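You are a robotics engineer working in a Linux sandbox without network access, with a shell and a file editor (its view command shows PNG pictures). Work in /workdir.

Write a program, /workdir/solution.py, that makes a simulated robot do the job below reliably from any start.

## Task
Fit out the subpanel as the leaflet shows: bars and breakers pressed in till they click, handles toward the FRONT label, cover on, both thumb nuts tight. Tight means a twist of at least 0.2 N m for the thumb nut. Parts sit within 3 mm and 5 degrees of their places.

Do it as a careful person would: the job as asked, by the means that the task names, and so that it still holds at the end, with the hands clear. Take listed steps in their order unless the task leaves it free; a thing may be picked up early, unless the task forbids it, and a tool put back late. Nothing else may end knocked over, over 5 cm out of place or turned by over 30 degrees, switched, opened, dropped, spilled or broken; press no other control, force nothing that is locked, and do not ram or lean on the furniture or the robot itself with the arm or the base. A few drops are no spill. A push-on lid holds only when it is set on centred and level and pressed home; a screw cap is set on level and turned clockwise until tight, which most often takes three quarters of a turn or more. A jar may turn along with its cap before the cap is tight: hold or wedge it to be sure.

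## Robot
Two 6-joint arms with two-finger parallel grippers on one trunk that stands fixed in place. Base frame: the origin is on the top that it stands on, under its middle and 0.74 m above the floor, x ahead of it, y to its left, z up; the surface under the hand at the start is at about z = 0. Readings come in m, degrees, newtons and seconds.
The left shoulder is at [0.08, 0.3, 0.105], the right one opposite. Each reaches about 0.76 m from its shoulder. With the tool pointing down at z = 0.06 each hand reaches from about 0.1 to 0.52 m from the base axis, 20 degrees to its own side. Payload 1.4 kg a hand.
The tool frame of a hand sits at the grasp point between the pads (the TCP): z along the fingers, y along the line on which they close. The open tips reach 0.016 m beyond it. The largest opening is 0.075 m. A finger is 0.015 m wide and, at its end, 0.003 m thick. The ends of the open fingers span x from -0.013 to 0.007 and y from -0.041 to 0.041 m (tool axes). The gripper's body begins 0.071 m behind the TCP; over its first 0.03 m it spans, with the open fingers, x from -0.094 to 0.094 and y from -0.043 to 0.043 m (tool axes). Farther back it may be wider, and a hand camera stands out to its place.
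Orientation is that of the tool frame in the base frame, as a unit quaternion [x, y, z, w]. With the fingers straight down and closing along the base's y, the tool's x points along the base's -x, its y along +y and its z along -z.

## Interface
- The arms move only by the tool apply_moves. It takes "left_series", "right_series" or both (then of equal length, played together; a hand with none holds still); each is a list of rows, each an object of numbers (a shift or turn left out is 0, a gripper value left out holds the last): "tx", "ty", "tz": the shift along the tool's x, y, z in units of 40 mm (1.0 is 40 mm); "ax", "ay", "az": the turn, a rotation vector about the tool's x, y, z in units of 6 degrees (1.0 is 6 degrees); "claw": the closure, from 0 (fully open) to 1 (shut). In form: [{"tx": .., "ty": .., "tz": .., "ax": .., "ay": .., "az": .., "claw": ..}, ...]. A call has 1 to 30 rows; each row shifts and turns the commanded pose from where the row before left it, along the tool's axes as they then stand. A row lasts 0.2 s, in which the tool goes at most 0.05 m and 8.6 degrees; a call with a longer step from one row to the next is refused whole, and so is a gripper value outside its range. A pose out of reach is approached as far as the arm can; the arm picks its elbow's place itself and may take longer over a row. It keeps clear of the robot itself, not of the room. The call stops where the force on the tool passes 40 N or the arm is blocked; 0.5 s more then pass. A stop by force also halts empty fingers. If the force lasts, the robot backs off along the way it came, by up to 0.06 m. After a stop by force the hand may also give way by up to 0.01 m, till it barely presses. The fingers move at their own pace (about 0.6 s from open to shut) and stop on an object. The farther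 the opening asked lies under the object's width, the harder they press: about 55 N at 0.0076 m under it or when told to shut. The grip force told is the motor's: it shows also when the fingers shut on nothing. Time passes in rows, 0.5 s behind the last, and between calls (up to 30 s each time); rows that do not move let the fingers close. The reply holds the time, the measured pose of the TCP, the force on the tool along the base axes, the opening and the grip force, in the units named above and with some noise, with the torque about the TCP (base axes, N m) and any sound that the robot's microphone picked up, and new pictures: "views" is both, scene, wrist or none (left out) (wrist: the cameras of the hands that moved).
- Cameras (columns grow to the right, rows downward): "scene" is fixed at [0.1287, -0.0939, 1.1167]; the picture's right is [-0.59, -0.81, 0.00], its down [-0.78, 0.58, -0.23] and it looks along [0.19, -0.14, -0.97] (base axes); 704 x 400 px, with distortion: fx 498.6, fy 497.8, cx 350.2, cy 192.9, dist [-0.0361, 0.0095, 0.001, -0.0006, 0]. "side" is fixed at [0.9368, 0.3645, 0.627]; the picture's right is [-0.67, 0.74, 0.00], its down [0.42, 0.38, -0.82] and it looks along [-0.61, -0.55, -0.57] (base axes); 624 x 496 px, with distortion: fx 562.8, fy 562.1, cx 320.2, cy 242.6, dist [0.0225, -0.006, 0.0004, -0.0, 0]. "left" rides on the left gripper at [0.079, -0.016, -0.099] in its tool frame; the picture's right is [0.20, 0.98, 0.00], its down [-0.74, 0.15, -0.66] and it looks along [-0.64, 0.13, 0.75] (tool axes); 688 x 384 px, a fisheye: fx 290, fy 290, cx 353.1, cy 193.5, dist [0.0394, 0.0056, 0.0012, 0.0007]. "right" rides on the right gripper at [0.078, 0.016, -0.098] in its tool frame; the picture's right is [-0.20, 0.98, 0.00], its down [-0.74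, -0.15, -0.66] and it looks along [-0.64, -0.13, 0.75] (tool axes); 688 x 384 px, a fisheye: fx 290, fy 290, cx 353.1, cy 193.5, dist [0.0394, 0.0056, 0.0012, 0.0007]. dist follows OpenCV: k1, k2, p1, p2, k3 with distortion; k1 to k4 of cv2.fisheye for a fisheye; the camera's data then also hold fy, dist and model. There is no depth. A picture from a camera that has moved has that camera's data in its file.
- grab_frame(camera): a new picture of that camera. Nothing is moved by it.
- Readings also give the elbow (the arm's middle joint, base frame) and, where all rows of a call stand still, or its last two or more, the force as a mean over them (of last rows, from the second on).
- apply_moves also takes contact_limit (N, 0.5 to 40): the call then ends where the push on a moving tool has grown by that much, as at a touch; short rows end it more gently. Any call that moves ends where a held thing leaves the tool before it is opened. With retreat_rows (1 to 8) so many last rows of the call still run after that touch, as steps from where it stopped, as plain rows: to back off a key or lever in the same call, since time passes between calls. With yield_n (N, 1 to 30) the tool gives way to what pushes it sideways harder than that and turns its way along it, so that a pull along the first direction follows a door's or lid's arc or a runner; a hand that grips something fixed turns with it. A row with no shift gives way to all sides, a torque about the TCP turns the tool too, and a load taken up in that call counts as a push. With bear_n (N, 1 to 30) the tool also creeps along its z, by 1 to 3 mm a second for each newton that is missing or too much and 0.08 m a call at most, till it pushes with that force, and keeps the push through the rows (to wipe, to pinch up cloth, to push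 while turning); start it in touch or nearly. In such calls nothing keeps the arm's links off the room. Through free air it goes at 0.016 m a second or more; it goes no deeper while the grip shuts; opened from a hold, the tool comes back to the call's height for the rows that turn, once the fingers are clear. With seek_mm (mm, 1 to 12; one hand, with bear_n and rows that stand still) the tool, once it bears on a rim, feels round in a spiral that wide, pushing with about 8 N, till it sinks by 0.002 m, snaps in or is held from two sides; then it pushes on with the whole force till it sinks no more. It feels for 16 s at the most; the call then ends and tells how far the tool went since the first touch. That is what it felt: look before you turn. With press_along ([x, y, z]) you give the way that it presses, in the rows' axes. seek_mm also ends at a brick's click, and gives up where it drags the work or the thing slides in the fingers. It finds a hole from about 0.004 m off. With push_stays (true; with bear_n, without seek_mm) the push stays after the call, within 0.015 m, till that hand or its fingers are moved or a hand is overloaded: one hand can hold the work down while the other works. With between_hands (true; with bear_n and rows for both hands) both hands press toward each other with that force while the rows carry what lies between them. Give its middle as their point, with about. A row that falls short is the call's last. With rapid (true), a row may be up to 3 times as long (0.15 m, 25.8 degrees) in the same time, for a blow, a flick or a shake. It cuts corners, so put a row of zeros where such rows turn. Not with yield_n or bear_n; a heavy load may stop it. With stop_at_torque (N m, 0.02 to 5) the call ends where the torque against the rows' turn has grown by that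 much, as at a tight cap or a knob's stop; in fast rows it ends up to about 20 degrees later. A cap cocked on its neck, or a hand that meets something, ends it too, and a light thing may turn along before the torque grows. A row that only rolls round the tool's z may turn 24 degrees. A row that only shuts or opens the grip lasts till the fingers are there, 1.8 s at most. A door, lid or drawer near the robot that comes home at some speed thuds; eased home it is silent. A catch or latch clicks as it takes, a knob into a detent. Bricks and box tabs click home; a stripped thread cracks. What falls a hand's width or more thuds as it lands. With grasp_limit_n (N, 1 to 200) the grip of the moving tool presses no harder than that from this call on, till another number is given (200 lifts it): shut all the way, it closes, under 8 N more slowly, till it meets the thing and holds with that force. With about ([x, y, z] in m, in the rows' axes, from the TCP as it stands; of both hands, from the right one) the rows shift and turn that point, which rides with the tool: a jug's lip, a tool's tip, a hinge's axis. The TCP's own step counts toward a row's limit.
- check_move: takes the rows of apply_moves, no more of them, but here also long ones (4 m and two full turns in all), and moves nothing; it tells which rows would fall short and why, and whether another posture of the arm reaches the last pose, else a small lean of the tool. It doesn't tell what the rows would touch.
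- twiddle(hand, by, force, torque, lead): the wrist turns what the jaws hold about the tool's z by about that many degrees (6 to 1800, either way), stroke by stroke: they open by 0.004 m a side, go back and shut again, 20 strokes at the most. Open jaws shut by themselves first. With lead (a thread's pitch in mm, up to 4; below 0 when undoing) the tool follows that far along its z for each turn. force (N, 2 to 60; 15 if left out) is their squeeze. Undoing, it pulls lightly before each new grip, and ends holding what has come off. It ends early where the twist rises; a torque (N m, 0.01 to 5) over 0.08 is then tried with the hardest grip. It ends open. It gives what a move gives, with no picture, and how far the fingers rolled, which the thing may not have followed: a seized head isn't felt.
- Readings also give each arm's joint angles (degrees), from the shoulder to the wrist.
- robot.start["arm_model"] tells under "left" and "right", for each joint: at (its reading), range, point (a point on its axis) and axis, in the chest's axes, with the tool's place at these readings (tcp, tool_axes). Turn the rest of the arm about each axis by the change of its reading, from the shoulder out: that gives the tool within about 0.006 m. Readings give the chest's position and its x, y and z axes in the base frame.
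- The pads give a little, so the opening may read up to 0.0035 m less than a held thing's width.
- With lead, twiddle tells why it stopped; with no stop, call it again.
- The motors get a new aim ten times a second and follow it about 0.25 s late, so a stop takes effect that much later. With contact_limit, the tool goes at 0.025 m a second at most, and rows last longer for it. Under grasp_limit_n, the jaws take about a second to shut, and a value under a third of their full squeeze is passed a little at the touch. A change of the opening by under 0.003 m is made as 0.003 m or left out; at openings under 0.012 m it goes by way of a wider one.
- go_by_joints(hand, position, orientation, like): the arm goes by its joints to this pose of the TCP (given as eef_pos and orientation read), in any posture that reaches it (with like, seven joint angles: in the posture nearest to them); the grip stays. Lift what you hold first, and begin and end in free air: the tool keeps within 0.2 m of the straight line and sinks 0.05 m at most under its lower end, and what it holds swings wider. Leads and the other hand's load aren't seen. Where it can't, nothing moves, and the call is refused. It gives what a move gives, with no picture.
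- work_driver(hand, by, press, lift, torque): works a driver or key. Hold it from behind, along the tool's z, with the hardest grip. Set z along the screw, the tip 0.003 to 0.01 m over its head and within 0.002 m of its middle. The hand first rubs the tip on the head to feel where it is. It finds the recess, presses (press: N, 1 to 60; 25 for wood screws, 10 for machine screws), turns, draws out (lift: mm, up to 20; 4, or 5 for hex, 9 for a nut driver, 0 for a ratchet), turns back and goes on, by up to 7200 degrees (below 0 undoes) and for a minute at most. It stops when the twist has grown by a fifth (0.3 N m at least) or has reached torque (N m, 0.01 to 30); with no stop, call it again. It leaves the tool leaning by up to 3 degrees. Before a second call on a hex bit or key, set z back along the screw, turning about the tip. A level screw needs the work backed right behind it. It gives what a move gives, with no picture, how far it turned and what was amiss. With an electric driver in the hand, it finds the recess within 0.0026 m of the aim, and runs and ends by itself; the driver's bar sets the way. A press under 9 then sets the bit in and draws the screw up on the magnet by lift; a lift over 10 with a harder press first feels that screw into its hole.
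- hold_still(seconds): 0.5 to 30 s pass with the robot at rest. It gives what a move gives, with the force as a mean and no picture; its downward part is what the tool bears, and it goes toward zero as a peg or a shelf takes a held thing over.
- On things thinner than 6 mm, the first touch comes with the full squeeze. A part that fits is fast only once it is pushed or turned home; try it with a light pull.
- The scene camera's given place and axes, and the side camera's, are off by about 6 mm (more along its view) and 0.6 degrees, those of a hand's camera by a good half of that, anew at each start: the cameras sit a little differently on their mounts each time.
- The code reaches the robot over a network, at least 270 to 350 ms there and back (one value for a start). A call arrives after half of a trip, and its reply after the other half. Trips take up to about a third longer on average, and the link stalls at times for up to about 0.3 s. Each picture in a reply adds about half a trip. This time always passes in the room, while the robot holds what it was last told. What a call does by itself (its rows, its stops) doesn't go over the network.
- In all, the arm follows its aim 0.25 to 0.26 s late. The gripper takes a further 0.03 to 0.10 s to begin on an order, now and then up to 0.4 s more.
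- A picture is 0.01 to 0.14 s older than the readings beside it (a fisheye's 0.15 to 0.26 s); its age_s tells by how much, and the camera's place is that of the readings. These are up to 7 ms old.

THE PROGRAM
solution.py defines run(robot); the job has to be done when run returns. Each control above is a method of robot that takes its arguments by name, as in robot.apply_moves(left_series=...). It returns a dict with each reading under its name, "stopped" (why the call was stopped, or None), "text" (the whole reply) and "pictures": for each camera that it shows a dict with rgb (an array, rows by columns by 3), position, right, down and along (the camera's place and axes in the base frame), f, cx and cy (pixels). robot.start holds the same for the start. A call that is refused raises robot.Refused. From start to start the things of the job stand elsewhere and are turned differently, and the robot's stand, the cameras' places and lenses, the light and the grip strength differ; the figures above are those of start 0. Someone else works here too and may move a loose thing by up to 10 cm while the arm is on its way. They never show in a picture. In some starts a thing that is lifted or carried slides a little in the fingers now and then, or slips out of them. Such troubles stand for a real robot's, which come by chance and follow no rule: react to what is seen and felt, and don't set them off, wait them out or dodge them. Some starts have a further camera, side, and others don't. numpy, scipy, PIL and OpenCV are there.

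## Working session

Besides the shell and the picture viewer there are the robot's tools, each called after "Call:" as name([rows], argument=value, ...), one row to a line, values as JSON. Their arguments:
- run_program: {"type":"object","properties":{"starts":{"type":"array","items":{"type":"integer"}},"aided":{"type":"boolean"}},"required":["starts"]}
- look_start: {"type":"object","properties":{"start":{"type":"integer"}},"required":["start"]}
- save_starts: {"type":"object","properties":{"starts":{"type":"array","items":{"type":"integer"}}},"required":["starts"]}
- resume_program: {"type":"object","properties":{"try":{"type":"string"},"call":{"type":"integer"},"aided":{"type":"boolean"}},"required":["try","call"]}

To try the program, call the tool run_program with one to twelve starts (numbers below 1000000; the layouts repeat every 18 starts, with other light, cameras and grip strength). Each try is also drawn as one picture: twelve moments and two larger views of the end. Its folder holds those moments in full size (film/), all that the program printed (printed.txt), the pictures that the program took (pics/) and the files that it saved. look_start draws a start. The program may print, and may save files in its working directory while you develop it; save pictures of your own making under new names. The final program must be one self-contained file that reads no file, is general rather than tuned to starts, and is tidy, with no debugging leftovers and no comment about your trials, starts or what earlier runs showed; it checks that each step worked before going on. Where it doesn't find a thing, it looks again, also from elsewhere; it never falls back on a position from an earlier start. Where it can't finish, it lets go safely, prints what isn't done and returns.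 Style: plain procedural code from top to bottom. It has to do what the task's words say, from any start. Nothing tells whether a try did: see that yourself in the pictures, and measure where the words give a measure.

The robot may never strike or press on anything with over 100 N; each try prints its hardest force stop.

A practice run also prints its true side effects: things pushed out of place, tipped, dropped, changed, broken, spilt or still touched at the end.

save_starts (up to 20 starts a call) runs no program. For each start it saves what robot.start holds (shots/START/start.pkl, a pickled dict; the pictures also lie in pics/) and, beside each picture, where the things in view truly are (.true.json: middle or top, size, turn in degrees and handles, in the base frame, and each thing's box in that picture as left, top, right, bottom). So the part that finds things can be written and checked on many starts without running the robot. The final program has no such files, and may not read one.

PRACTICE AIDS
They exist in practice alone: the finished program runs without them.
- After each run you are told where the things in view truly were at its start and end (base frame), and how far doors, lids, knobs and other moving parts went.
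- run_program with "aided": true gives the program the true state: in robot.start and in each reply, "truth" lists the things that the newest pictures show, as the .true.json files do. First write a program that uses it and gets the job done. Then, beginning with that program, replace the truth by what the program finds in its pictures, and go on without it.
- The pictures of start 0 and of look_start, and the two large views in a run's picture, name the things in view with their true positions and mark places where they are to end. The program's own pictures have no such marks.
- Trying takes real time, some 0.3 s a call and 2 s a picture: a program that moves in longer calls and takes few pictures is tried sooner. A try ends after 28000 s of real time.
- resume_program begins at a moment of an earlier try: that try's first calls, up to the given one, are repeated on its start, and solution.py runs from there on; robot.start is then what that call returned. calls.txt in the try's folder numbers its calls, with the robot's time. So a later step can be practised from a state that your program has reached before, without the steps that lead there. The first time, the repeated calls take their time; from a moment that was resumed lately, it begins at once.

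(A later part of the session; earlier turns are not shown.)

```bash
cd /workdir; python dev/tv.py 23:21 465-524; echo; python dev/tv.py 23:23 489-505,527-552,584-602 look; echo; python dev/tv.py 23:19 499-522 look; head -c 600 shots/0/pics/000_scene.true.json
```

```text
[465] down [-0.1 0.5 -1.4 -0.4 0 -0.1]
[466] width 0.0436
[468] look yel 0.79/0.8/972
[468] goal 10 in hand [-0.2 -0.2 1.1 0.4 -0.2 0.2]
[470] look yel 0.66/1.8/790 enc 0.63/0.7/2646
[472] look yel 0.69/0.6/768 enc 0.60/0.9/2590
[472] off [1.3 -1.5 -0.9 -0.2 -0.4 0.1]
[475] look yel 0.66/0.7/770 enc 0.60/0.8/2631
[475] off [1 -1.2 0.9 -0.3 -0.2 0]
[477] look yel 0.73/0.5/808 enc 0.64/1.1/2800
[477] off [1 -1 0.5 -0.3 -0.2 0]
[480] look yel 0.75/0.4/806 enc 0.66/0.6/2785
[480] off [0.5 -0.6 0.8 -0.1 0.1 0]
[482] bear [0 0 -12] F [-0.5 0.1 9.6] off [-0.3 -1.6 0.2 -0.2 0.2 0.2]
[483] bear [0 0 -22] F [0 -0.4 18.0] off [-0.8 -2.2 -0.7 -0.5 0 -0.1]
[484] >> heard: snap
[484] bear [0 0 -30] F [1.2 1.6 25.9] off [0 -3.5 -3.3 -0.7 0.1 -0.1]
[485] >> heard: pop
[485] bear [0 0 -6] F [0.5 1.4 1.8] off [-0.6 -1 -0.2 -0.2 0.1 -0.1]
[486] bear [0 0 -37] F [1.9 2.2 30.9] off [0.5 -4.2 -6 -1.1 -0.3 -0.1]
[487] bear [0 0 -48] F [1.3 1.1 38.0] off [0.1 -4.7 -6.8 -1.2 -0.3 -0.2]
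[487] PRINT Setback: the yellow part did not click in
[487] == draw back
[489] >> heard: pop
[490] look yel 0.69/0.7/792
[490] goal 6 in hand [0.4 0 0.2 0.3 -0.2 0.2]
[492] look yel 0.69/0.6/811 enc 0.59/1.2/3493
[494] look yel 0.69/0.5/809 enc 0.57/1.4/3742
[494] off [0.4 0.9 5.7 0.2 0.2 0.0]
[496] look yel 0.68/1.5/741 enc 0.46/5.8/4203
[496] off [27.3 7.2 33.1 3.3 -2.5 -0.5]
[498] >> stopped in row 9 (right hand): the force on the tool passed its limit at 40 N (the readings are from after the stop); the commanded pose is n
[499] look yel 0.52/4.3/581 enc 0.46/2.5/3793
[499] off [52.1 0.3 0.2 1 -16.4 -1.0]
[502] look yel 0.52/2.2/606 enc 0.47/6.4/4087 BAD
[503] look yel 0.55/0.8/606 enc 0.47/4.6/4089
[503] off [45.6 0.2 -7.5 1.5 -10.9 -2.3]
[504] >> heard: pop pop pop
[506] look yel 0.48/1.8/646 enc 0.47/1.9/4801
[506] off [18.5 -4.1 1.3 -0.3 -3.2 -0.8]
[508] bear [0 0 -12] F [-0.2 -11.6 17.8] off [21.8 -6.9 8.4 -0.7 -3.5 -0.5]
[509] bear [0 0 -22] F [-1 -11.7 24.3] off [22.5 -8.3 3.9 -1.2 -4.2 -0.4]
[510] bear [0 0 -30] F [-1.8 -11.5 30.9] off [24 -9.7 1.7 -1.5 -4.6 -0.4]
[511] >> stopped in row 7 (right hand): the force on the tool passed its limit at 41 N (the readings are from after the stop); the commanded pose is n
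[511] bear [0 0 -37] F [0.8 -1.3 6.8] off [35.4 -7.2 9.6 -0.4 -6.4 -0.9]
[512] >> stopped in row 19 (right hand): the force on the tool passed its limit at 42 N (the readings are from after the stop); the commanded pose is 
[512] bear [0 0 -48] F [1.2 -0.5 6.2] off [38.6 -5.9 9.9 -0.3 -7.1 0.1]
[512] PRINT Setback: the yellow part did not click in
[512] == draw back
[515] look yel 0.47/0.9/698
[515] goal table st0 [ 210 -280] in hand [-6.5 0.2 11.9 3 8.9 2.7]
[517] look yel 0.28/1.0/840 BAD
[523] look yel 0.06/1.7/876 BAD
[524] look yel 0.06/1.8/880 BAD
[524] LOST yellow [ 217. -264. 0.]
[524] PRINT Setback: the yellow part is not seen where it should be
[524] == draw back

[489] goal 10 in hand [1.3 -0.3 0.2 0.1 0.1 0]
[493] off [-1.1 0.3 0.4 -0.1 0.4 -0.2]
[495] off [-0.6 -0.4 -0.8 -0.4 0.2 0.2]
[497] bear [0 0 -12] F [-1.2 0.6 11.7] off [0.8 -1 -0.6 -0.2 -0.3 -0.1]
[498] bear [0 0 -22] F [0.4 0.6 17.6] off [1.3 -1.4 -1.1 -0.3 -0.3 -0.1]
[499] bear [0 0 -30] F [0.9 0 24.6] off [1.2 -2.8 -2.4 -0.7 -0.2 -0.1]
[500] >> heard: snap
[500] bear [0 0 -37] F [2.8 -0.1 27.2] off [1.1 -4.9 -6 -1.3 -0.2 -0.2]
[501] >> heard: pop
[501] bear [0 0 -6] F [0.2 0.4 0.9] off [1.1 -1 -0.9 -0.2 -0.2 -0.2]
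[502] bear [0 0 -48] F [-0.2 -0.6 38.0] off [1.6 -5.4 -6.9 -1.5 -0.3 -0.1]
[502] PRINT Setback: the yellow part did not click in
[502] == draw back
[504] >> heard: pop
[505] goal 6 in hand [1.7 -0.2 -0.5 0.1 0.2 0.2]
[527] goal 7 in hand [1.1 -0.2 1 -0.1 0.2 0.3]
[531] off [1.8 -0.3 4.3 0.1 -0.6 0.1]
[534] off [1 1.3 4.5 0.4 -0.2 -0.1]
[535] >> stopped in row 8 (right hand): the force on the tool passed its limit at 41 N (the readings are from after the stop); the commanded pose is n
[536] off [5 -8.7 44.6 2 -0.8 -0.1]
[538] >> stopped in row 5 (right hand): the force on the tool passed its limit at 44 N (the readings are from after the stop); the commanded pose is n
[539] off [11.1 -23.3 44.9 -0.7 -2.2 -0.3]
[540] >> stopped in row 9 (right hand): the force on the tool passed its limit at 42 N (the readings are from after the stop); the commanded pose is n
[541] >> stopped in row 10 (right hand): the force on the tool passed its limit at 45 N (the readings are from after the stop); the commanded pose is 
[542] off [23.2 -33.1 33.7 -3.6 -5.1 -1.2]
[545] off [23.8 -2.4 -3.1 0 -2.3 -0.2]
[547] bear [0 0 -12] F [-3 -12 11.3] off [17.2 0.8 5 0.4 -4 -0.2]
[548] bear [0 0 -22] F [-1.9 -9.4 20.2] off [17.1 0.1 3.6 0.1 -4.1 -0.2]
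[549] bear [0 0 -30] F [-1.3 -9.8 25.0] off [16.9 -0.5 1.8 0.2 -4 -0.3]
[550] bear [0 0 -37] F [-2.9 -9.3 28.3] off [16.7 -0.7 1.4 0 -4 -0.3]
[551] bear [0 0 -48] F [-3.3 -10.8 36.7] off [16.8 -3.2 -0.7 -0.6 -4 -0.2]
[551] PRINT Setback: the blue part did not click in
[551] == draw back
[584] goal 7 in hand [-2.1 -0.4 0.3 -0.4 -0.1 0]
[588] off [5.9 1.1 5.1 0.3 -0.9 -0.2]
[591] off [0 0.3 5.1 0.3 -0.1 0.1]
[592] >> stopped in row 9 (right hand): the force on the tool passed its limit at 41 N (the readings are from after the stop); the commanded pose is n
[593] off [-0.5 -10.6 45.3 1.2 0.5 0.1]
[595] >> stopped in row 4 (right hand): the force on the tool passed its limit at 44 N (the readings are from after the stop); the commanded pose is n
[596] off [-1.3 -24.5 45.7 -1.6 0.7 0.2]
[597] >> stopped in row 9 (right hand): the force on the tool passed its limit at 46 N (the readings are from after the stop); the commanded pose is n
[598] >> stopped in row 8 (right hand): the force on the tool passed its limit at 43 N (the readings are from after the stop); the commanded pose is n
[599] off [-3.9 -49.7 45 -6.5 1.5 0.9]
[600] >> stopped in row 11 (right hand): the force on the tool passed its limit at 44 N (the readings are from after the stop); the commanded pose is 
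[601] >> stopped in row 12 (right hand): the force on the tool passed its limit at 44 N (the readings are from after the stop); the commanded pose is 
[602] off [-2.6 -73.2 26.2 -13.2 1.4 2.0]
[602] PRINT Setback: something is in the way of the blue part
[602] == draw back

[500] down [0 -0.9 -1.9 0.4 0 -0.1]
[501] width 0.0435
[503] goal 3 in hand [-0.1 -0.4 1.8 -0.1 0 0.0]
[507] off [-1.5 -0.4 -1.2 -0.5 0.2 -0.2]
[510] off [0.4 -0.5 0.8 0.1 0.1 0.0]
[512] off [0.5 -0.1 -0.1 -0.4 -0.1 -0.1]
[514] bear [0 0 -12] F [0.7 -0.4 11.2] off [-1.4 -0.4 -0.4 -0.2 0.4 -0.1]
[515] bear [0 0 -22] F [0.5 0.2 19.5] off [-1.7 -1.2 -1.1 -0.3 0.4 0.1]
[516] bear [0 0 -30] F [0.7 0.6 22.8] off [-1.8 -2.2 -2.9 -0.7 0.3 0.1]
[517] >> heard: snap
[517] bear [0 0 -37] F [-1.8 0.5 25.6] off [-1.2 -3.9 -5 -1.1 0.3 0]
[518] >> heard: pop
[518] bear [0 0 -6] F [-0.1 -0.3 2.7] off [-1.4 0.1 0.4 0 0.2 -0.1]
[519] >> stopped in row 17 (right hand): the force on the tool passed its limit at 40 N (the readings are from after the stop); the commanded pose is 
[519] bear [0 0 -48] F [0.6 -0.2 5.5] off [-0.6 -0.2 0.1 0.2 0.2 0.0]
[519] PRINT Setback: the red part did not click in
[519] == draw back
[522] goal 4 in hand [0.5 -0.1 0.8 0.2 0.2 0.2]
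{"time_s": 0.0, "things": [{"name": "subpanel enclosure", "centre": [0.296, -0.202, 0.033], "size": [0.336, 0.17, 0.066], "yaw": -91.0, "tilt": 0, "foot_top_z": [0.0, 0.066], "box": [256, 149, 427, 299]}, {"name": "panel cover", "centre": [0.497, -0.205, 0.01], "size": [0.34, 0.174, 0.019], "yaw": -91.0, "tilt": 0, "foot_top_z": [0.0, 0.019], "box": [211, 90, 373, 227]}, {"name": "brass ground bar", "centre": [0.475, 0.025, 0.008], "size": [0.08, 0.01, 0.015], "yaw": -100.0, "tilt": 0, "foot_top_z": [0.0, 0.015], "box": [195, 211, 231, 231]}, {"name": "silver neutral bar", "centre": [0.452, -0
```

```bash
cd /workdir; ls; wc -l src/*.py; nproc; free -g
```

```text
build.py
crop.py
dev
exp
mont.py
pics
runs
shots
solution.py
src
start0
tr.py
v
   153 src/10_geometry.py
   125 src/20_shapes.py
   182 src/30_belief.py
   256 src/40_vision.py
   147 src/50_room.py
   149 src/55_motion.py
    67 src/60_grasps.py
   286 src/65_finding.py
   150 src/70_survey.py
   182 src/75_planning.py
   289 src/80_handling.py
    92 src/90_main.py
  2078 total
2
               total        used        free      shared  buff/cache   available
Mem:               3           0           3           0           0           3
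Swap:              0           0           0
```

```bash
cd /workdir; cat src/00*.py src/10*.py src/20*.py src/30*.py 2>/dev/null
```

```text
"""Fit out the subpanel: two bars, eleven breakers, the cover and two thumb nuts.

Every part has a small solid model. Fitting its edges to the pictures feeds one Kalman filter that
holds the places of the parts together with the errors of the arms and the cameras. Each part is
then fetched, looked at again in the fingers over its seat, pushed home and checked.
Lengths are in metres and angles in degrees; only the shapes are written in millimetres.
"""
import itertools
import re

import cv2
import numpy as np
from scipy.spatial import ConvexHull
from scipy.spatial.transform import Rotation

# ---------------------------------------------------------------- poses

X, Y, Z = 0, 1, 2
inv = np.linalg.inv
norm = np.linalg.norm


def shift(x=0.0, y=0.0, z=0.0):
    """Pose, or stack of poses, of a pure translation."""
    place = np.stack(np.broadcast_arrays(x, y, z), -1)
    pose = np.tile(np.eye(4), place.shape[:-1] + (1, 1))
    pose[..., :3, 3] = place
    return pose


def spin(axis, degrees):
    """Pose, or stack of poses, of a pure turn about a coordinate axis."""
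    angle = np.radians(degrees)
    pose = np.tile(np.eye(4), np.shape(angle) + (1, 1))
    i, j = (axis + 1) % 3, (axis + 2) % 3
    pose[..., i, i] = pose[..., j, j] = np.cos(angle)
    pose[..., j, i] = np.sin(angle)
    pose[..., i, j] = -np.sin(angle)
    return pose


def from_twist(twist):
    """Pose from a shift followed by a rotation vector in radians."""
    pose = np.eye(4)
    pose[:3, :3] = cv2.Rodrigues(np.array(twist[3:], float))[0]
    pose[:3, 3] = twist[:3]
    return pose


def to_twist(pose):
    return np.r_[pose[:3, 3], Rotation.from_matrix(pose[:3, :3]).as_rotvec()]


def adjoint(pose):
    """Matrix that carries a twist from the pose's own frame to the frame it is given in."""
    matrix = np.zeros((6, 6))
    matrix[:3, :3] = matrix[3:, 3:] = pose[:3, :3]
    matrix[:3, 3:] = np.cross(pose[:3, 3], pose[:3, :3].T).T
    return matrix


def transform(pose, points):
    return np.asarray(points) @ np.swapaxes(pose[..., :3, :3], -1, -2) + (
        pose[..., None, :3, 3] if pose.ndim > 2 else pose[:3, 3])


def apart(a, b):
    """Distance and angle between two poses."""
    twist = to_twist(inv(a) @ b)
    return norm(twist[:3]), np.degrees(norm(twist[3:]))


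def spread(*sigmas):
    """Covariance of a twist from three lengths in millimetres and three angles in degrees."""
    return np.diag(np.r_[np.array(sigmas[:3]) / 1000, np.radians(sigmas[3:])] ** 2)


# ---------------------------------------------------------------- kinematics

SIDE = {"left": 1.0, "right": -1.0}
DOWN = spin(Y, 180)
JOINT_AXES = (Z, Y, Y, Y, X, Z)
JOINT_LOW = np.array([-140.0, -88.0, 2.0, -88.0, -88.0, -118.0])
JOINT_HIGH = np.array([140.0, 118.0, 175.0, 88.0, 88.0, 118.0])
STIFFNESS = np.radians([80.0, 80.0, 80.0, 10.0, 10.0, 10.0])  # N m per degree
STICTION = np.array([0.1, 0.45, 0.4, 0.2, 0.15, 0.17])
UPPER_ARM, FOREARM, WRIST_LINK = 0.264, (0.245, 0.0, 0.06), 0.074
WRIST_TO_TCP = (0.044, 0.0, 0.1663)


def shoulder(hand):
    return np.array([0.06, 0.3 * SIDE[hand], 0.105])


def links(hand, joints):
    """Poses of the six links and of the tool for one or many sets of joint angles."""
    q = np.moveaxis(np.asarray(joints, float), -1, 0)
    steps = [shift(*shoulder(hand)) @ spin(Z, q[0]), shift(0.02) @ spin(Y, q[1]),
             shift(z=UPPER_ARM) @ spin(Y, q[2] - 90), shift(*FOREARM) @ spin(Y, q[3] - 90),
             shift(z=-WRIST_LINK) @ spin(X, q[4]), DOWN @ spin(Z, q[5]), shift(*WRIST_TO_TCP)]
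    return list(itertools.accumulate(steps, np.matmul))


def forward(hand, joints):
    return links(hand, joints)[-1]


def inverse(hand, pose):
    """Joint angles for one or many tool poses; not a number where the arm is too short."""
    wrist = pose[..., :3, 3] - pose[..., :3, :3] @ WRIST_TO_TCP - shoulder(hand)
    yaw = np.degrees(np.arctan2(wrist[..., 1], wrist[..., 0]))
    local = spin(Z, -yaw) @ pose
    lean = np.degrees(np.arcsin(np.clip(local[..., 1, 2], -1, 1)))
    pitch = np.arctan2(-local[..., 0, 2], -local[..., 2, 2])
    rest = DOWN @ spin(X, -lean) @ spin(Y, -np.degrees(pitch)) @ local
    roll = np.degrees(np.arctan2(rest[..., 1, 0], rest[..., 0, 0]))
    out = np.hypot(wrist[..., 0], wrist[..., 1]) - 0.02 + WRIST_LINK * np.sin(pitch)
    up = wrist[..., 2] + WRIST_LINK * np.cos(pitch)
    a, b = UPPER_ARM, norm(FOREARM)
    cosine = (out ** 2 + up ** 2 - a * a - b * b) / (2 * a * b)
    bend = np.arccos(np.where(np.abs(cosine) <= 1, cosine, np.nan))
    lift = np.degrees(np.arctan2(out, up) - np.arctan2(b * np.sin(bend), a + b * np.cos(bend)))
    elbow = np.degrees(bend + np.arctan2(FOREARM[2], FOREARM[0]))
    return np.stack([yaw, lift, elbow, np.degrees(pitch) + 180 - lift - elbow, lean, roll], -1)


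def room_in_joints(joints):
    """Degrees left to the nearest joint limit or to the stretched elbow; negative out of reach."""
    room = np.minimum(joints - JOINT_LOW, JOINT_HIGH - joints).min(-1)
    return np.nan_to_num(np.minimum(room, (joints[..., 2] - 22) / 2), nan=-90.0)


def joint_twists(chain):
    """The base-frame twist of each joint for one radian, as columns."""
    return np.array([adjoint(link)[:, 3 + axis] for link, axis in zip(chain, JOINT_AXES)]).T


def jacobian(hand, joints):
    """Shift of the TCP and turn of the tool along the base axes for one radian of each joint."""
    chain = links(hand, joints)
    return adjoint(shift(*-chain[-1][:3, 3])) @ joint_twists(chain)


def gravity_torques(chain):
    """Rough torque of the arm's own weight about each joint."""
    at = [link[:3, 3] for link in chain]
    masses = [(1.2, (at[1] + at[2]) / 2, 2), (1.0, (at[2] + at[3]) / 2, 3), (0.7, at[4], 4),
              (0.8, transform(chain[-1], (-0.03, 0.0, -0.1)), 6)]
    twists = joint_twists(chain)
    return sum((np.arange(6) < borne_by) * (-9.8 * mass * np.array([0, 0, 1, y, -x, 0]) @ twists)
               for mass, (x, y, _), borne_by in masses)


# ---------------------------------------------------------------- shapes
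# A part's frame: x to the right along the panel, y to the rear, z up from its underside.

TABLE, STEEL, SILVER, BLACK = (150, 146, 135), (122, 125, 132), (138, 140, 146), (42, 42, 44)
WHITE, BRASS, COPPER, FINGER = (188, 183, 173), (125, 92, 25), (110, 45, 20), (62, 62, 63)
PAINT = {"red": (170, 35, 28), "blue": (30, 75, 150), "yellow": (185, 150, 20), "green": (45, 125, 55)}
SLOT_PITCH = 25.4
BREAKER_ROW = ("green", "red", "red", "blue", "yellow", "blue", "blue", "red", "yellow", "red", "blue")


def solid(corners, colour):
    """A convex solid from its corners."""
    points = np.array(corners, float) / 1000
    hull = ConvexHull(points)
    planes, face = np.unique(np.round(hull.equations, 5) + 0.0, axis=0, return_inverse=True)
    edges = {tuple(sorted(np.delete(triangle, k))) for i, triangle in enumerate(hull.simplices)
             for k in range(3) if face[i] != face[hull.neighbors[i, k]]}
    middle = (points.max(0) + points.min(0)) / 2
    return {"points": points, "planes": planes, "edges": points[np.array(sorted(edges))], "middle": middle,
            "radius": norm(points - middle, axis=1).max(), "colour": np.array(colour, float)}


def box(xs, ys, zs, colour):
    return solid(list(itertools.product(xs, ys, zs)), colour)


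def circle(radius, corners):
    angles = np.arange(corners) * 2 * np.pi / corners
    return radius * np.c_[np.cos(angles), np.sin(angles)]


def post(x, y, radius, zs, colour, corners=12):
    return solid([(x + a, y + b, z) for a, b in circle(radius, corners) for z in zs], colour)


def assemble(solids):
    """A shape made of convex solids, with the arrays that drawing it needs."""
    points = np.concatenate([s["points"] for s in solids])
    middle = (points.max(0) + points.min(0)) / 2
    return {"solids": solids, "points": points, "middle": middle, "radius": norm(points - middle, axis=1).max(),
            "edges": np.concatenate([s["edges"] for s in solids]),
            "owner": np.concatenate([[k] * len(s["edges"]) for k, s in enumerate(solids)]),
            "middles": np.array([s["middle"] for s in solids]), "radii": np.array([s["radius"] for s in solids])}


def enclosure_shape():
    solids = [box((-167, 167), (-84, 84), (0, 4.4), (68, 68, 70)),
              box((-157, 157), (-37.5, 37.5), (4.4, 10), BLACK),
              box((-152, 152), (-53.7, -45), (4.4, 4.6), (100, 97, 92))]
    for k in range(12):
        x = (k - 5.5) * SLOT_PITCH
        solids.append(box((x - 1.1, x + 1.1), (-9, 9), (10, 20.3), COPPER))
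    rail = ((37.5, 4.4), (37.5, 17.1), (39.5, 21.8), (44, 21.8), (44, 4.4))
    for s, colour in ((-1, (50, 150, 70)), (1, WHITE)):
        solids += [box((-168, 168), (s * 82.1, s * 84.9), (0, 52), STEEL),
                   box((s * 165.2, s * 168), (-84.9, 84.9), (0, 52), STEEL),
                   solid([(x, s * y, z) for x in (-157.8, 157.8) for y, z in rail], BLACK),
                   post(s * 150, s * 64, 7.4, (4.4, 52), STEEL),
                   post(s * 150, s * 64, 3.1, (52, 66), SILVER)]
        for end in (-1, 1):
            x, y = s * 30 + end * 36.3, s * 62
            length = (x - 8.4, x + 8.4)
            solids += [box(length, (y - 8.7, y + 8.7), (4.4, 30.2), colour),
                       box((x + end * 4, x + end * 8.4), (y - 8.7, y + 8.7), (30.2, 35), colour),
                       box(length, (y - 8.7, y - 5.3), (30.2, 35), colour),
                       box(length, (y + 5.3, y + 8.7), (30.2, 35), colour)]
    return assemble(solids)


def breaker_shape(colour):
    slots = (-SLOT_PITCH / 2, SLOT_PITCH / 2) if colour == "green" else (0.0,)
    extra = slots[-1]
    half = 11.8 + extra
    walls = [[(-half, 13), (-half, 2), (2 - half, 0)]]
    for x in slots:
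        walls += [[(x + s * 1.5, 13), (x + s * 1.5, 2.5), (x + s * 3, 0)] for s in (-1, 1)]
    walls.append([(half, 13), (half, 2), (half - 2, 0)])
    feet = [solid([(x, y, z) for x, z in a + b for y in (-37, 37)], BLACK) for a, b in zip(walls[::2], walls[1::2])]
    return assemble(feet + [box((-half, half), (-37, 37), (13, 40), BLACK),
                            box((-half, half), (-21.9, 21.9), (40, 56.1), BLACK),
                            box((-10.5 - extra, 10.5 + extra), (-19.2, 5.5), (56.1, 56.4), PAINT[colour]),
                            box((-7 - extra, 7 + extra), (-14.6, -6.2), (56.1, 65.8), PAINT[colour]),
                            box((-7.5, 7.5), (7.8, 18.7), (56.1, 56.4), WHITE)])


def bar_shape(metal, screws):
    solids = [box((-40, 40), (-4.9, 4.9), (0, 14.5), metal)]
    for x in np.arange(-3, 4) * 11.1:
        solids += [post(x, 0, 3.2, (14.5, 16.5), screws, 8),
                   solid([(x + a, y, 6.3 + b) for a, b in circle(2.05, 8) for y in (-5, 5)], (25, 25, 25))]
    return assemble(solids)


def cover_shape():
    solids = []
    for s in (-1, 1):
        solids += [box((-170, 170), (s * 23.3, s * 87), (0, 3), STEEL),
                   box((s * 154, s * 170), (-23.3, 23.3), (0, 3), STEEL),
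                   box((-29.5, 29.5), (s * 53, s * 64), (3, 18.6), BLACK)]
    return assemble(solids)


def nut_shape():
    return assemble([post(0, 0, 12.55, (4.5, 16), BRASS, 18), post(0, 0, 7, (0, 4.5), BRASS),
                     post(0, 0, 2.7, (16, 16.1), (20, 15, 5))])


# Sections of a finger in the tool frame: z, the span in x, and the span in y from its pad outward.
FINGER_SECTIONS = ((15.6, (-5.4, 6.5), (0.0, 2.7)), (-9.0, (-26.2, 6.2), (0.5, 7.1)),
                   (-43.5, (-58.7, 6.8), (3.2, 20.6)), (-60.0, (-94.0, 7.5), (3.2, 24.0)))


def gripper_shape(width):
    solids = [box((-94, 12), (-66, 66), (-95, -57), FINGER)]
    for s in (-1, 1):
        sections = [[(x, s * (500 * width + y), z) for x in xs for y in ys] for z, xs, ys in FINGER_SECTIONS]
        solids += [solid(a + b, FINGER) for a, b in zip(sections, sections[1:])]
    return assemble(solids)


SHAPES = {"enclosure": enclosure_shape(), "cover": cover_shape(), "nut": nut_shape(),
          "brass": bar_shape(BRASS, PAINT["green"]), "silver": bar_shape(SILVER, SILVER),
          **{colour: breaker_shape(colour) for colour in PAINT}}


# ---------------------------------------------------------------- what is believed
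# A frame has a pose in its parent (None: the base) and six entries in the filter for that pose's
# error. An arm's tool frame also has the joints' errors: for each joint an offset, and gains on
# its gravity torque, on the sign of that torque and on the side of its backlash.

JOINT_ERROR_MEAN = np.array([[0, 0, 0, 0, 0, 0], [0, .07, 0, .33, .3, 0], [0, 0, 0, .07, .22, .1],
                             [-.1, -.02, -.02, -.03, -.05, -.01]])
JOINT_ERROR_SIGMA = np.array([[1, .8, .8, 2.5, 2.5, 3], [0, .04, .06, .12, .4, .1], [0, .05, .05, .1, .15, .25],
                              [.04, .02, .02, .03, .03, .03]])
TOOL_WANDER = spread(1.0, 1.0, 0.8, 0.2, 0.2, 0.25)

belief = {"covariance": np.zeros((0, 0)), "frames": []}
arms = {}
cameras = {}
things = []
seats = []


def grow_filter(covariance):
    """Make room in the filter for new errors and return their indices."""
    old, new = len(belief["covariance"]), len(covariance)
    belief["covariance"] = np.pad(belief["covariance"], (0, new))
    belief["covariance"][old:, old:] = covariance
    return np.arange(old, old + new)


def new_frame(parent, pose, covariance, **more):
    frame = {"parent": parent, "pose": pose, "at": grow_filter(covariance), **more}
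    belief["frames"].append(frame)
    return frame


def reset_frame(frame, parent, pose, covariance):
    """Put a frame somewhere else and forget what was known about it."""
    frame.update(parent=parent, pose=pose)
    belief["covariance"][frame["at"]] = belief["covariance"][:, frame["at"]] = 0
    loosen(frame, covariance)


def loosen(frame, covariance):
    belief["covariance"][np.ix_(frame["at"], frame["at"])] += covariance


def on_table(pose, millimetres, degrees):
    """Covariance, in its own frame, of a thing that may slide and turn on the table."""
    to_own = adjoint(inv(pose) @ shift(*pose[:3, 3]))
    return to_own @ spread(millimetres, millimetres, 0.15, 0.1, 0.1, degrees) @ to_own.T


def about_tcp(pose, *sigmas):
    """Covariance, in its own frame, of a held thing that may shift along and turn about the tool's axes."""
    to_own = adjoint(inv(pose))
    return to_own @ spread(*sigmas) @ to_own.T


def joint_features(arm, joints):
    torque = gravity_torques(links(arm["hand"], joints))
    return np.array([np.ones(6), torque, np.tanh(torque / 0.15), arm["lash"]])


def locate(frame):
    """Pose of a frame in the base, and its base-frame twist for each error in the filter."""
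    if frame is None:
        return np.eye(4), np.zeros((6, len(belief["covariance"])))
    pose, slope = locate(frame["parent"])
    if "joints" in frame:
        features = frame["features"]
        chain = links(frame["hand"], frame["joints"] + (frame["errors"] * features).sum(0))
        twists = np.radians(adjoint(pose) @ joint_twists(chain))
        slope[:, frame["errors_at"]] = (twists[:, None] * features).reshape(6, -1)
        pose = pose @ chain[-1]
    pose = pose @ frame["pose"]
    slope[:, frame["at"]] = adjoint(pose)
    return pose, slope


def where(frame):
    return locate(frame)[0]


def correct(errors):
    for frame in belief["frames"]:
        frame["pose"] = frame["pose"] @ from_twist(errors[frame["at"]])
        if "joints" in frame:
            frame["errors"] = frame["errors"] + errors[frame["errors_at"]].reshape(4, 6)


def relative(frame, camera):
    """Pose of a frame in a camera, and its twist in its own axes for each error in the filter."""
    (pose, slope), (eye, eye_slope) = locate(frame), locate(camera)
    return inv(eye) @ pose, adjoint(inv(pose)) @ (slope - eye_slope)


def learn(frame, camera, fit):
    """Take a fitted pose of a frame in a camera into the filter."""
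    slope = relative(frame, camera)[1]
    gain = belief["covariance"] @ slope.T @ inv(fit["prior"])
    covariance = belief["covariance"] - gain @ (fit["prior"] - fit["posterior"]) @ gain.T
    belief["covariance"] = (covariance + covariance.T) / 2
    for _ in range(2):
        correct(gain @ to_twist(inv(relative(frame, camera)[0]) @ fit["pose"]))


def read_tool(reply, hand):
    pose = shift(*reply[hand + "_eef_pos"])
    pose[:3, :3] = Rotation.from_quat(reply[hand + "_orientation"]).as_matrix()
    return pose


def read_joints(reply, hand):
    """Joint angles from the readings, with their rounding evened out against the tool's pose."""
    told, side = reply[hand + "_joint angles"], SIDE[hand]
    joints = np.array([-side * told[0], told[1], told[3], told[4], side * (told[5] - 90), -side * told[6]])
    tool, read = forward(hand, joints), read_tool(reply, hand)
    miss = np.r_[read[:3, 3] - tool[:3, 3], to_twist(read @ inv(tool))[3:], np.zeros(6)]
    weight = np.repeat([1 / 6e-5, 1 / 9e-4, 1 / 7e-4, 1 / 7e-4], 3)
    slope = np.r_[jacobian(hand, joints), np.eye(6)]
    return joints + np.degrees(np.linalg.lstsq(slope * weight[:, None], miss * weight, rcond=None)[0])


def picture_pose(picture):
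    pose = shift(*picture["position"])
    u, _, v = np.linalg.svd(np.array([picture["right"], picture["down"], picture["along"]]).T)
    pose[:3, :3] = u @ v
    return pose


def set_up(start):
    """Begin the filter with both arms and all cameras as they are read at the start."""
    belief.update(covariance=np.zeros((0, 0)), frames=[])
    things.clear()
    cameras.clear()
    for hand in SIDE:
        foot = shift(*shoulder(hand)[:2])
        about_foot = adjoint(foot)
        base = new_frame(None, foot @ spin(Y, -0.8) @ inv(foot),
                         about_foot @ spread(8, 4, 2, 0.3, 0.7, 0.2) @ about_foot.T)
        arm = arms[hand] = new_frame(base, np.eye(4), TOOL_WANDER, hand=hand, joints=read_joints(start, hand),
                                     errors=JOINT_ERROR_MEAN.copy(), lash=np.zeros(6), sag=np.zeros(6),
                                     aim=read_tool(start, hand), holds=None, grasp=None, latched=False, width=None)
        arm["errors_at"] = grow_filter(np.diag(JOINT_ERROR_SIGMA.ravel() ** 2))
    for name, picture in start["pictures"].items():
        if name in arms:
            mount = inv(read_tool(start, name)) @ picture_pose(picture)
            cameras[name] = new_frame(arms[name], mount, spread(2.5, 2.5, 5, 0.35, 0.35, 0.35))
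        else:
            cameras[name] = new_frame(None, picture_pose(picture), spread(5, 5, 10, 0.5, 0.5, 0.5))
    take_readings(start)


def take_readings(reply):
    """Follow the arms to their new readings; what was known of a tool's wander fades as it moves."""
    for hand, arm in arms.items():
        joints = read_joints(reply, hand)
        distance, angle = apart(forward(hand, arm["joints"]), forward(hand, joints))
        kept = np.exp(-distance / 0.15 - angle / 45)
        belief["covariance"][arm["at"]] *= kept
        belief["covariance"][:, arm["at"]] *= kept
        loosen(arm, (1 - kept ** 2) * TOOL_WANDER)
        arm["pose"] = from_twist(kept * to_twist(arm["pose"]))
        arm["lash"] = np.clip(arm["lash"] + (joints - arm["joints"]) / 0.1, -1, 1)
        arm.update(joints=joints, features=joint_features(arm, joints))
        width = reply[hand + "_width"]
        if arm["width"] is None or abs(width - arm["width"]) > 2e-4:
            arm.update(width=width, shape=gripper_shape(width))


def joints_for(arm, pose):
    """The joint readings at which the tool truly has this pose (or these poses, near each other)."""
    joints = inverse(arm["hand"], inv(arm["parent"]["pose"]) @ pose @ inv(arm["pose"]))
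    flat = joints.reshape(-1, 6)
    reached = flat[np.isfinite(flat).all(1)]
    features = joint_features(arm, reached[len(reached) // 2]) if len(reached) else arm["features"]
    return joints - (arm["errors"] * features).sum(0)


def tool_at(arm, joints):
    """The true poses of the tool at these joint readings."""
    offset = (arm["errors"] * arm["features"]).sum(0)
    return arm["parent"]["pose"] @ forward(arm["hand"], joints + offset) @ arm["pose"]
```

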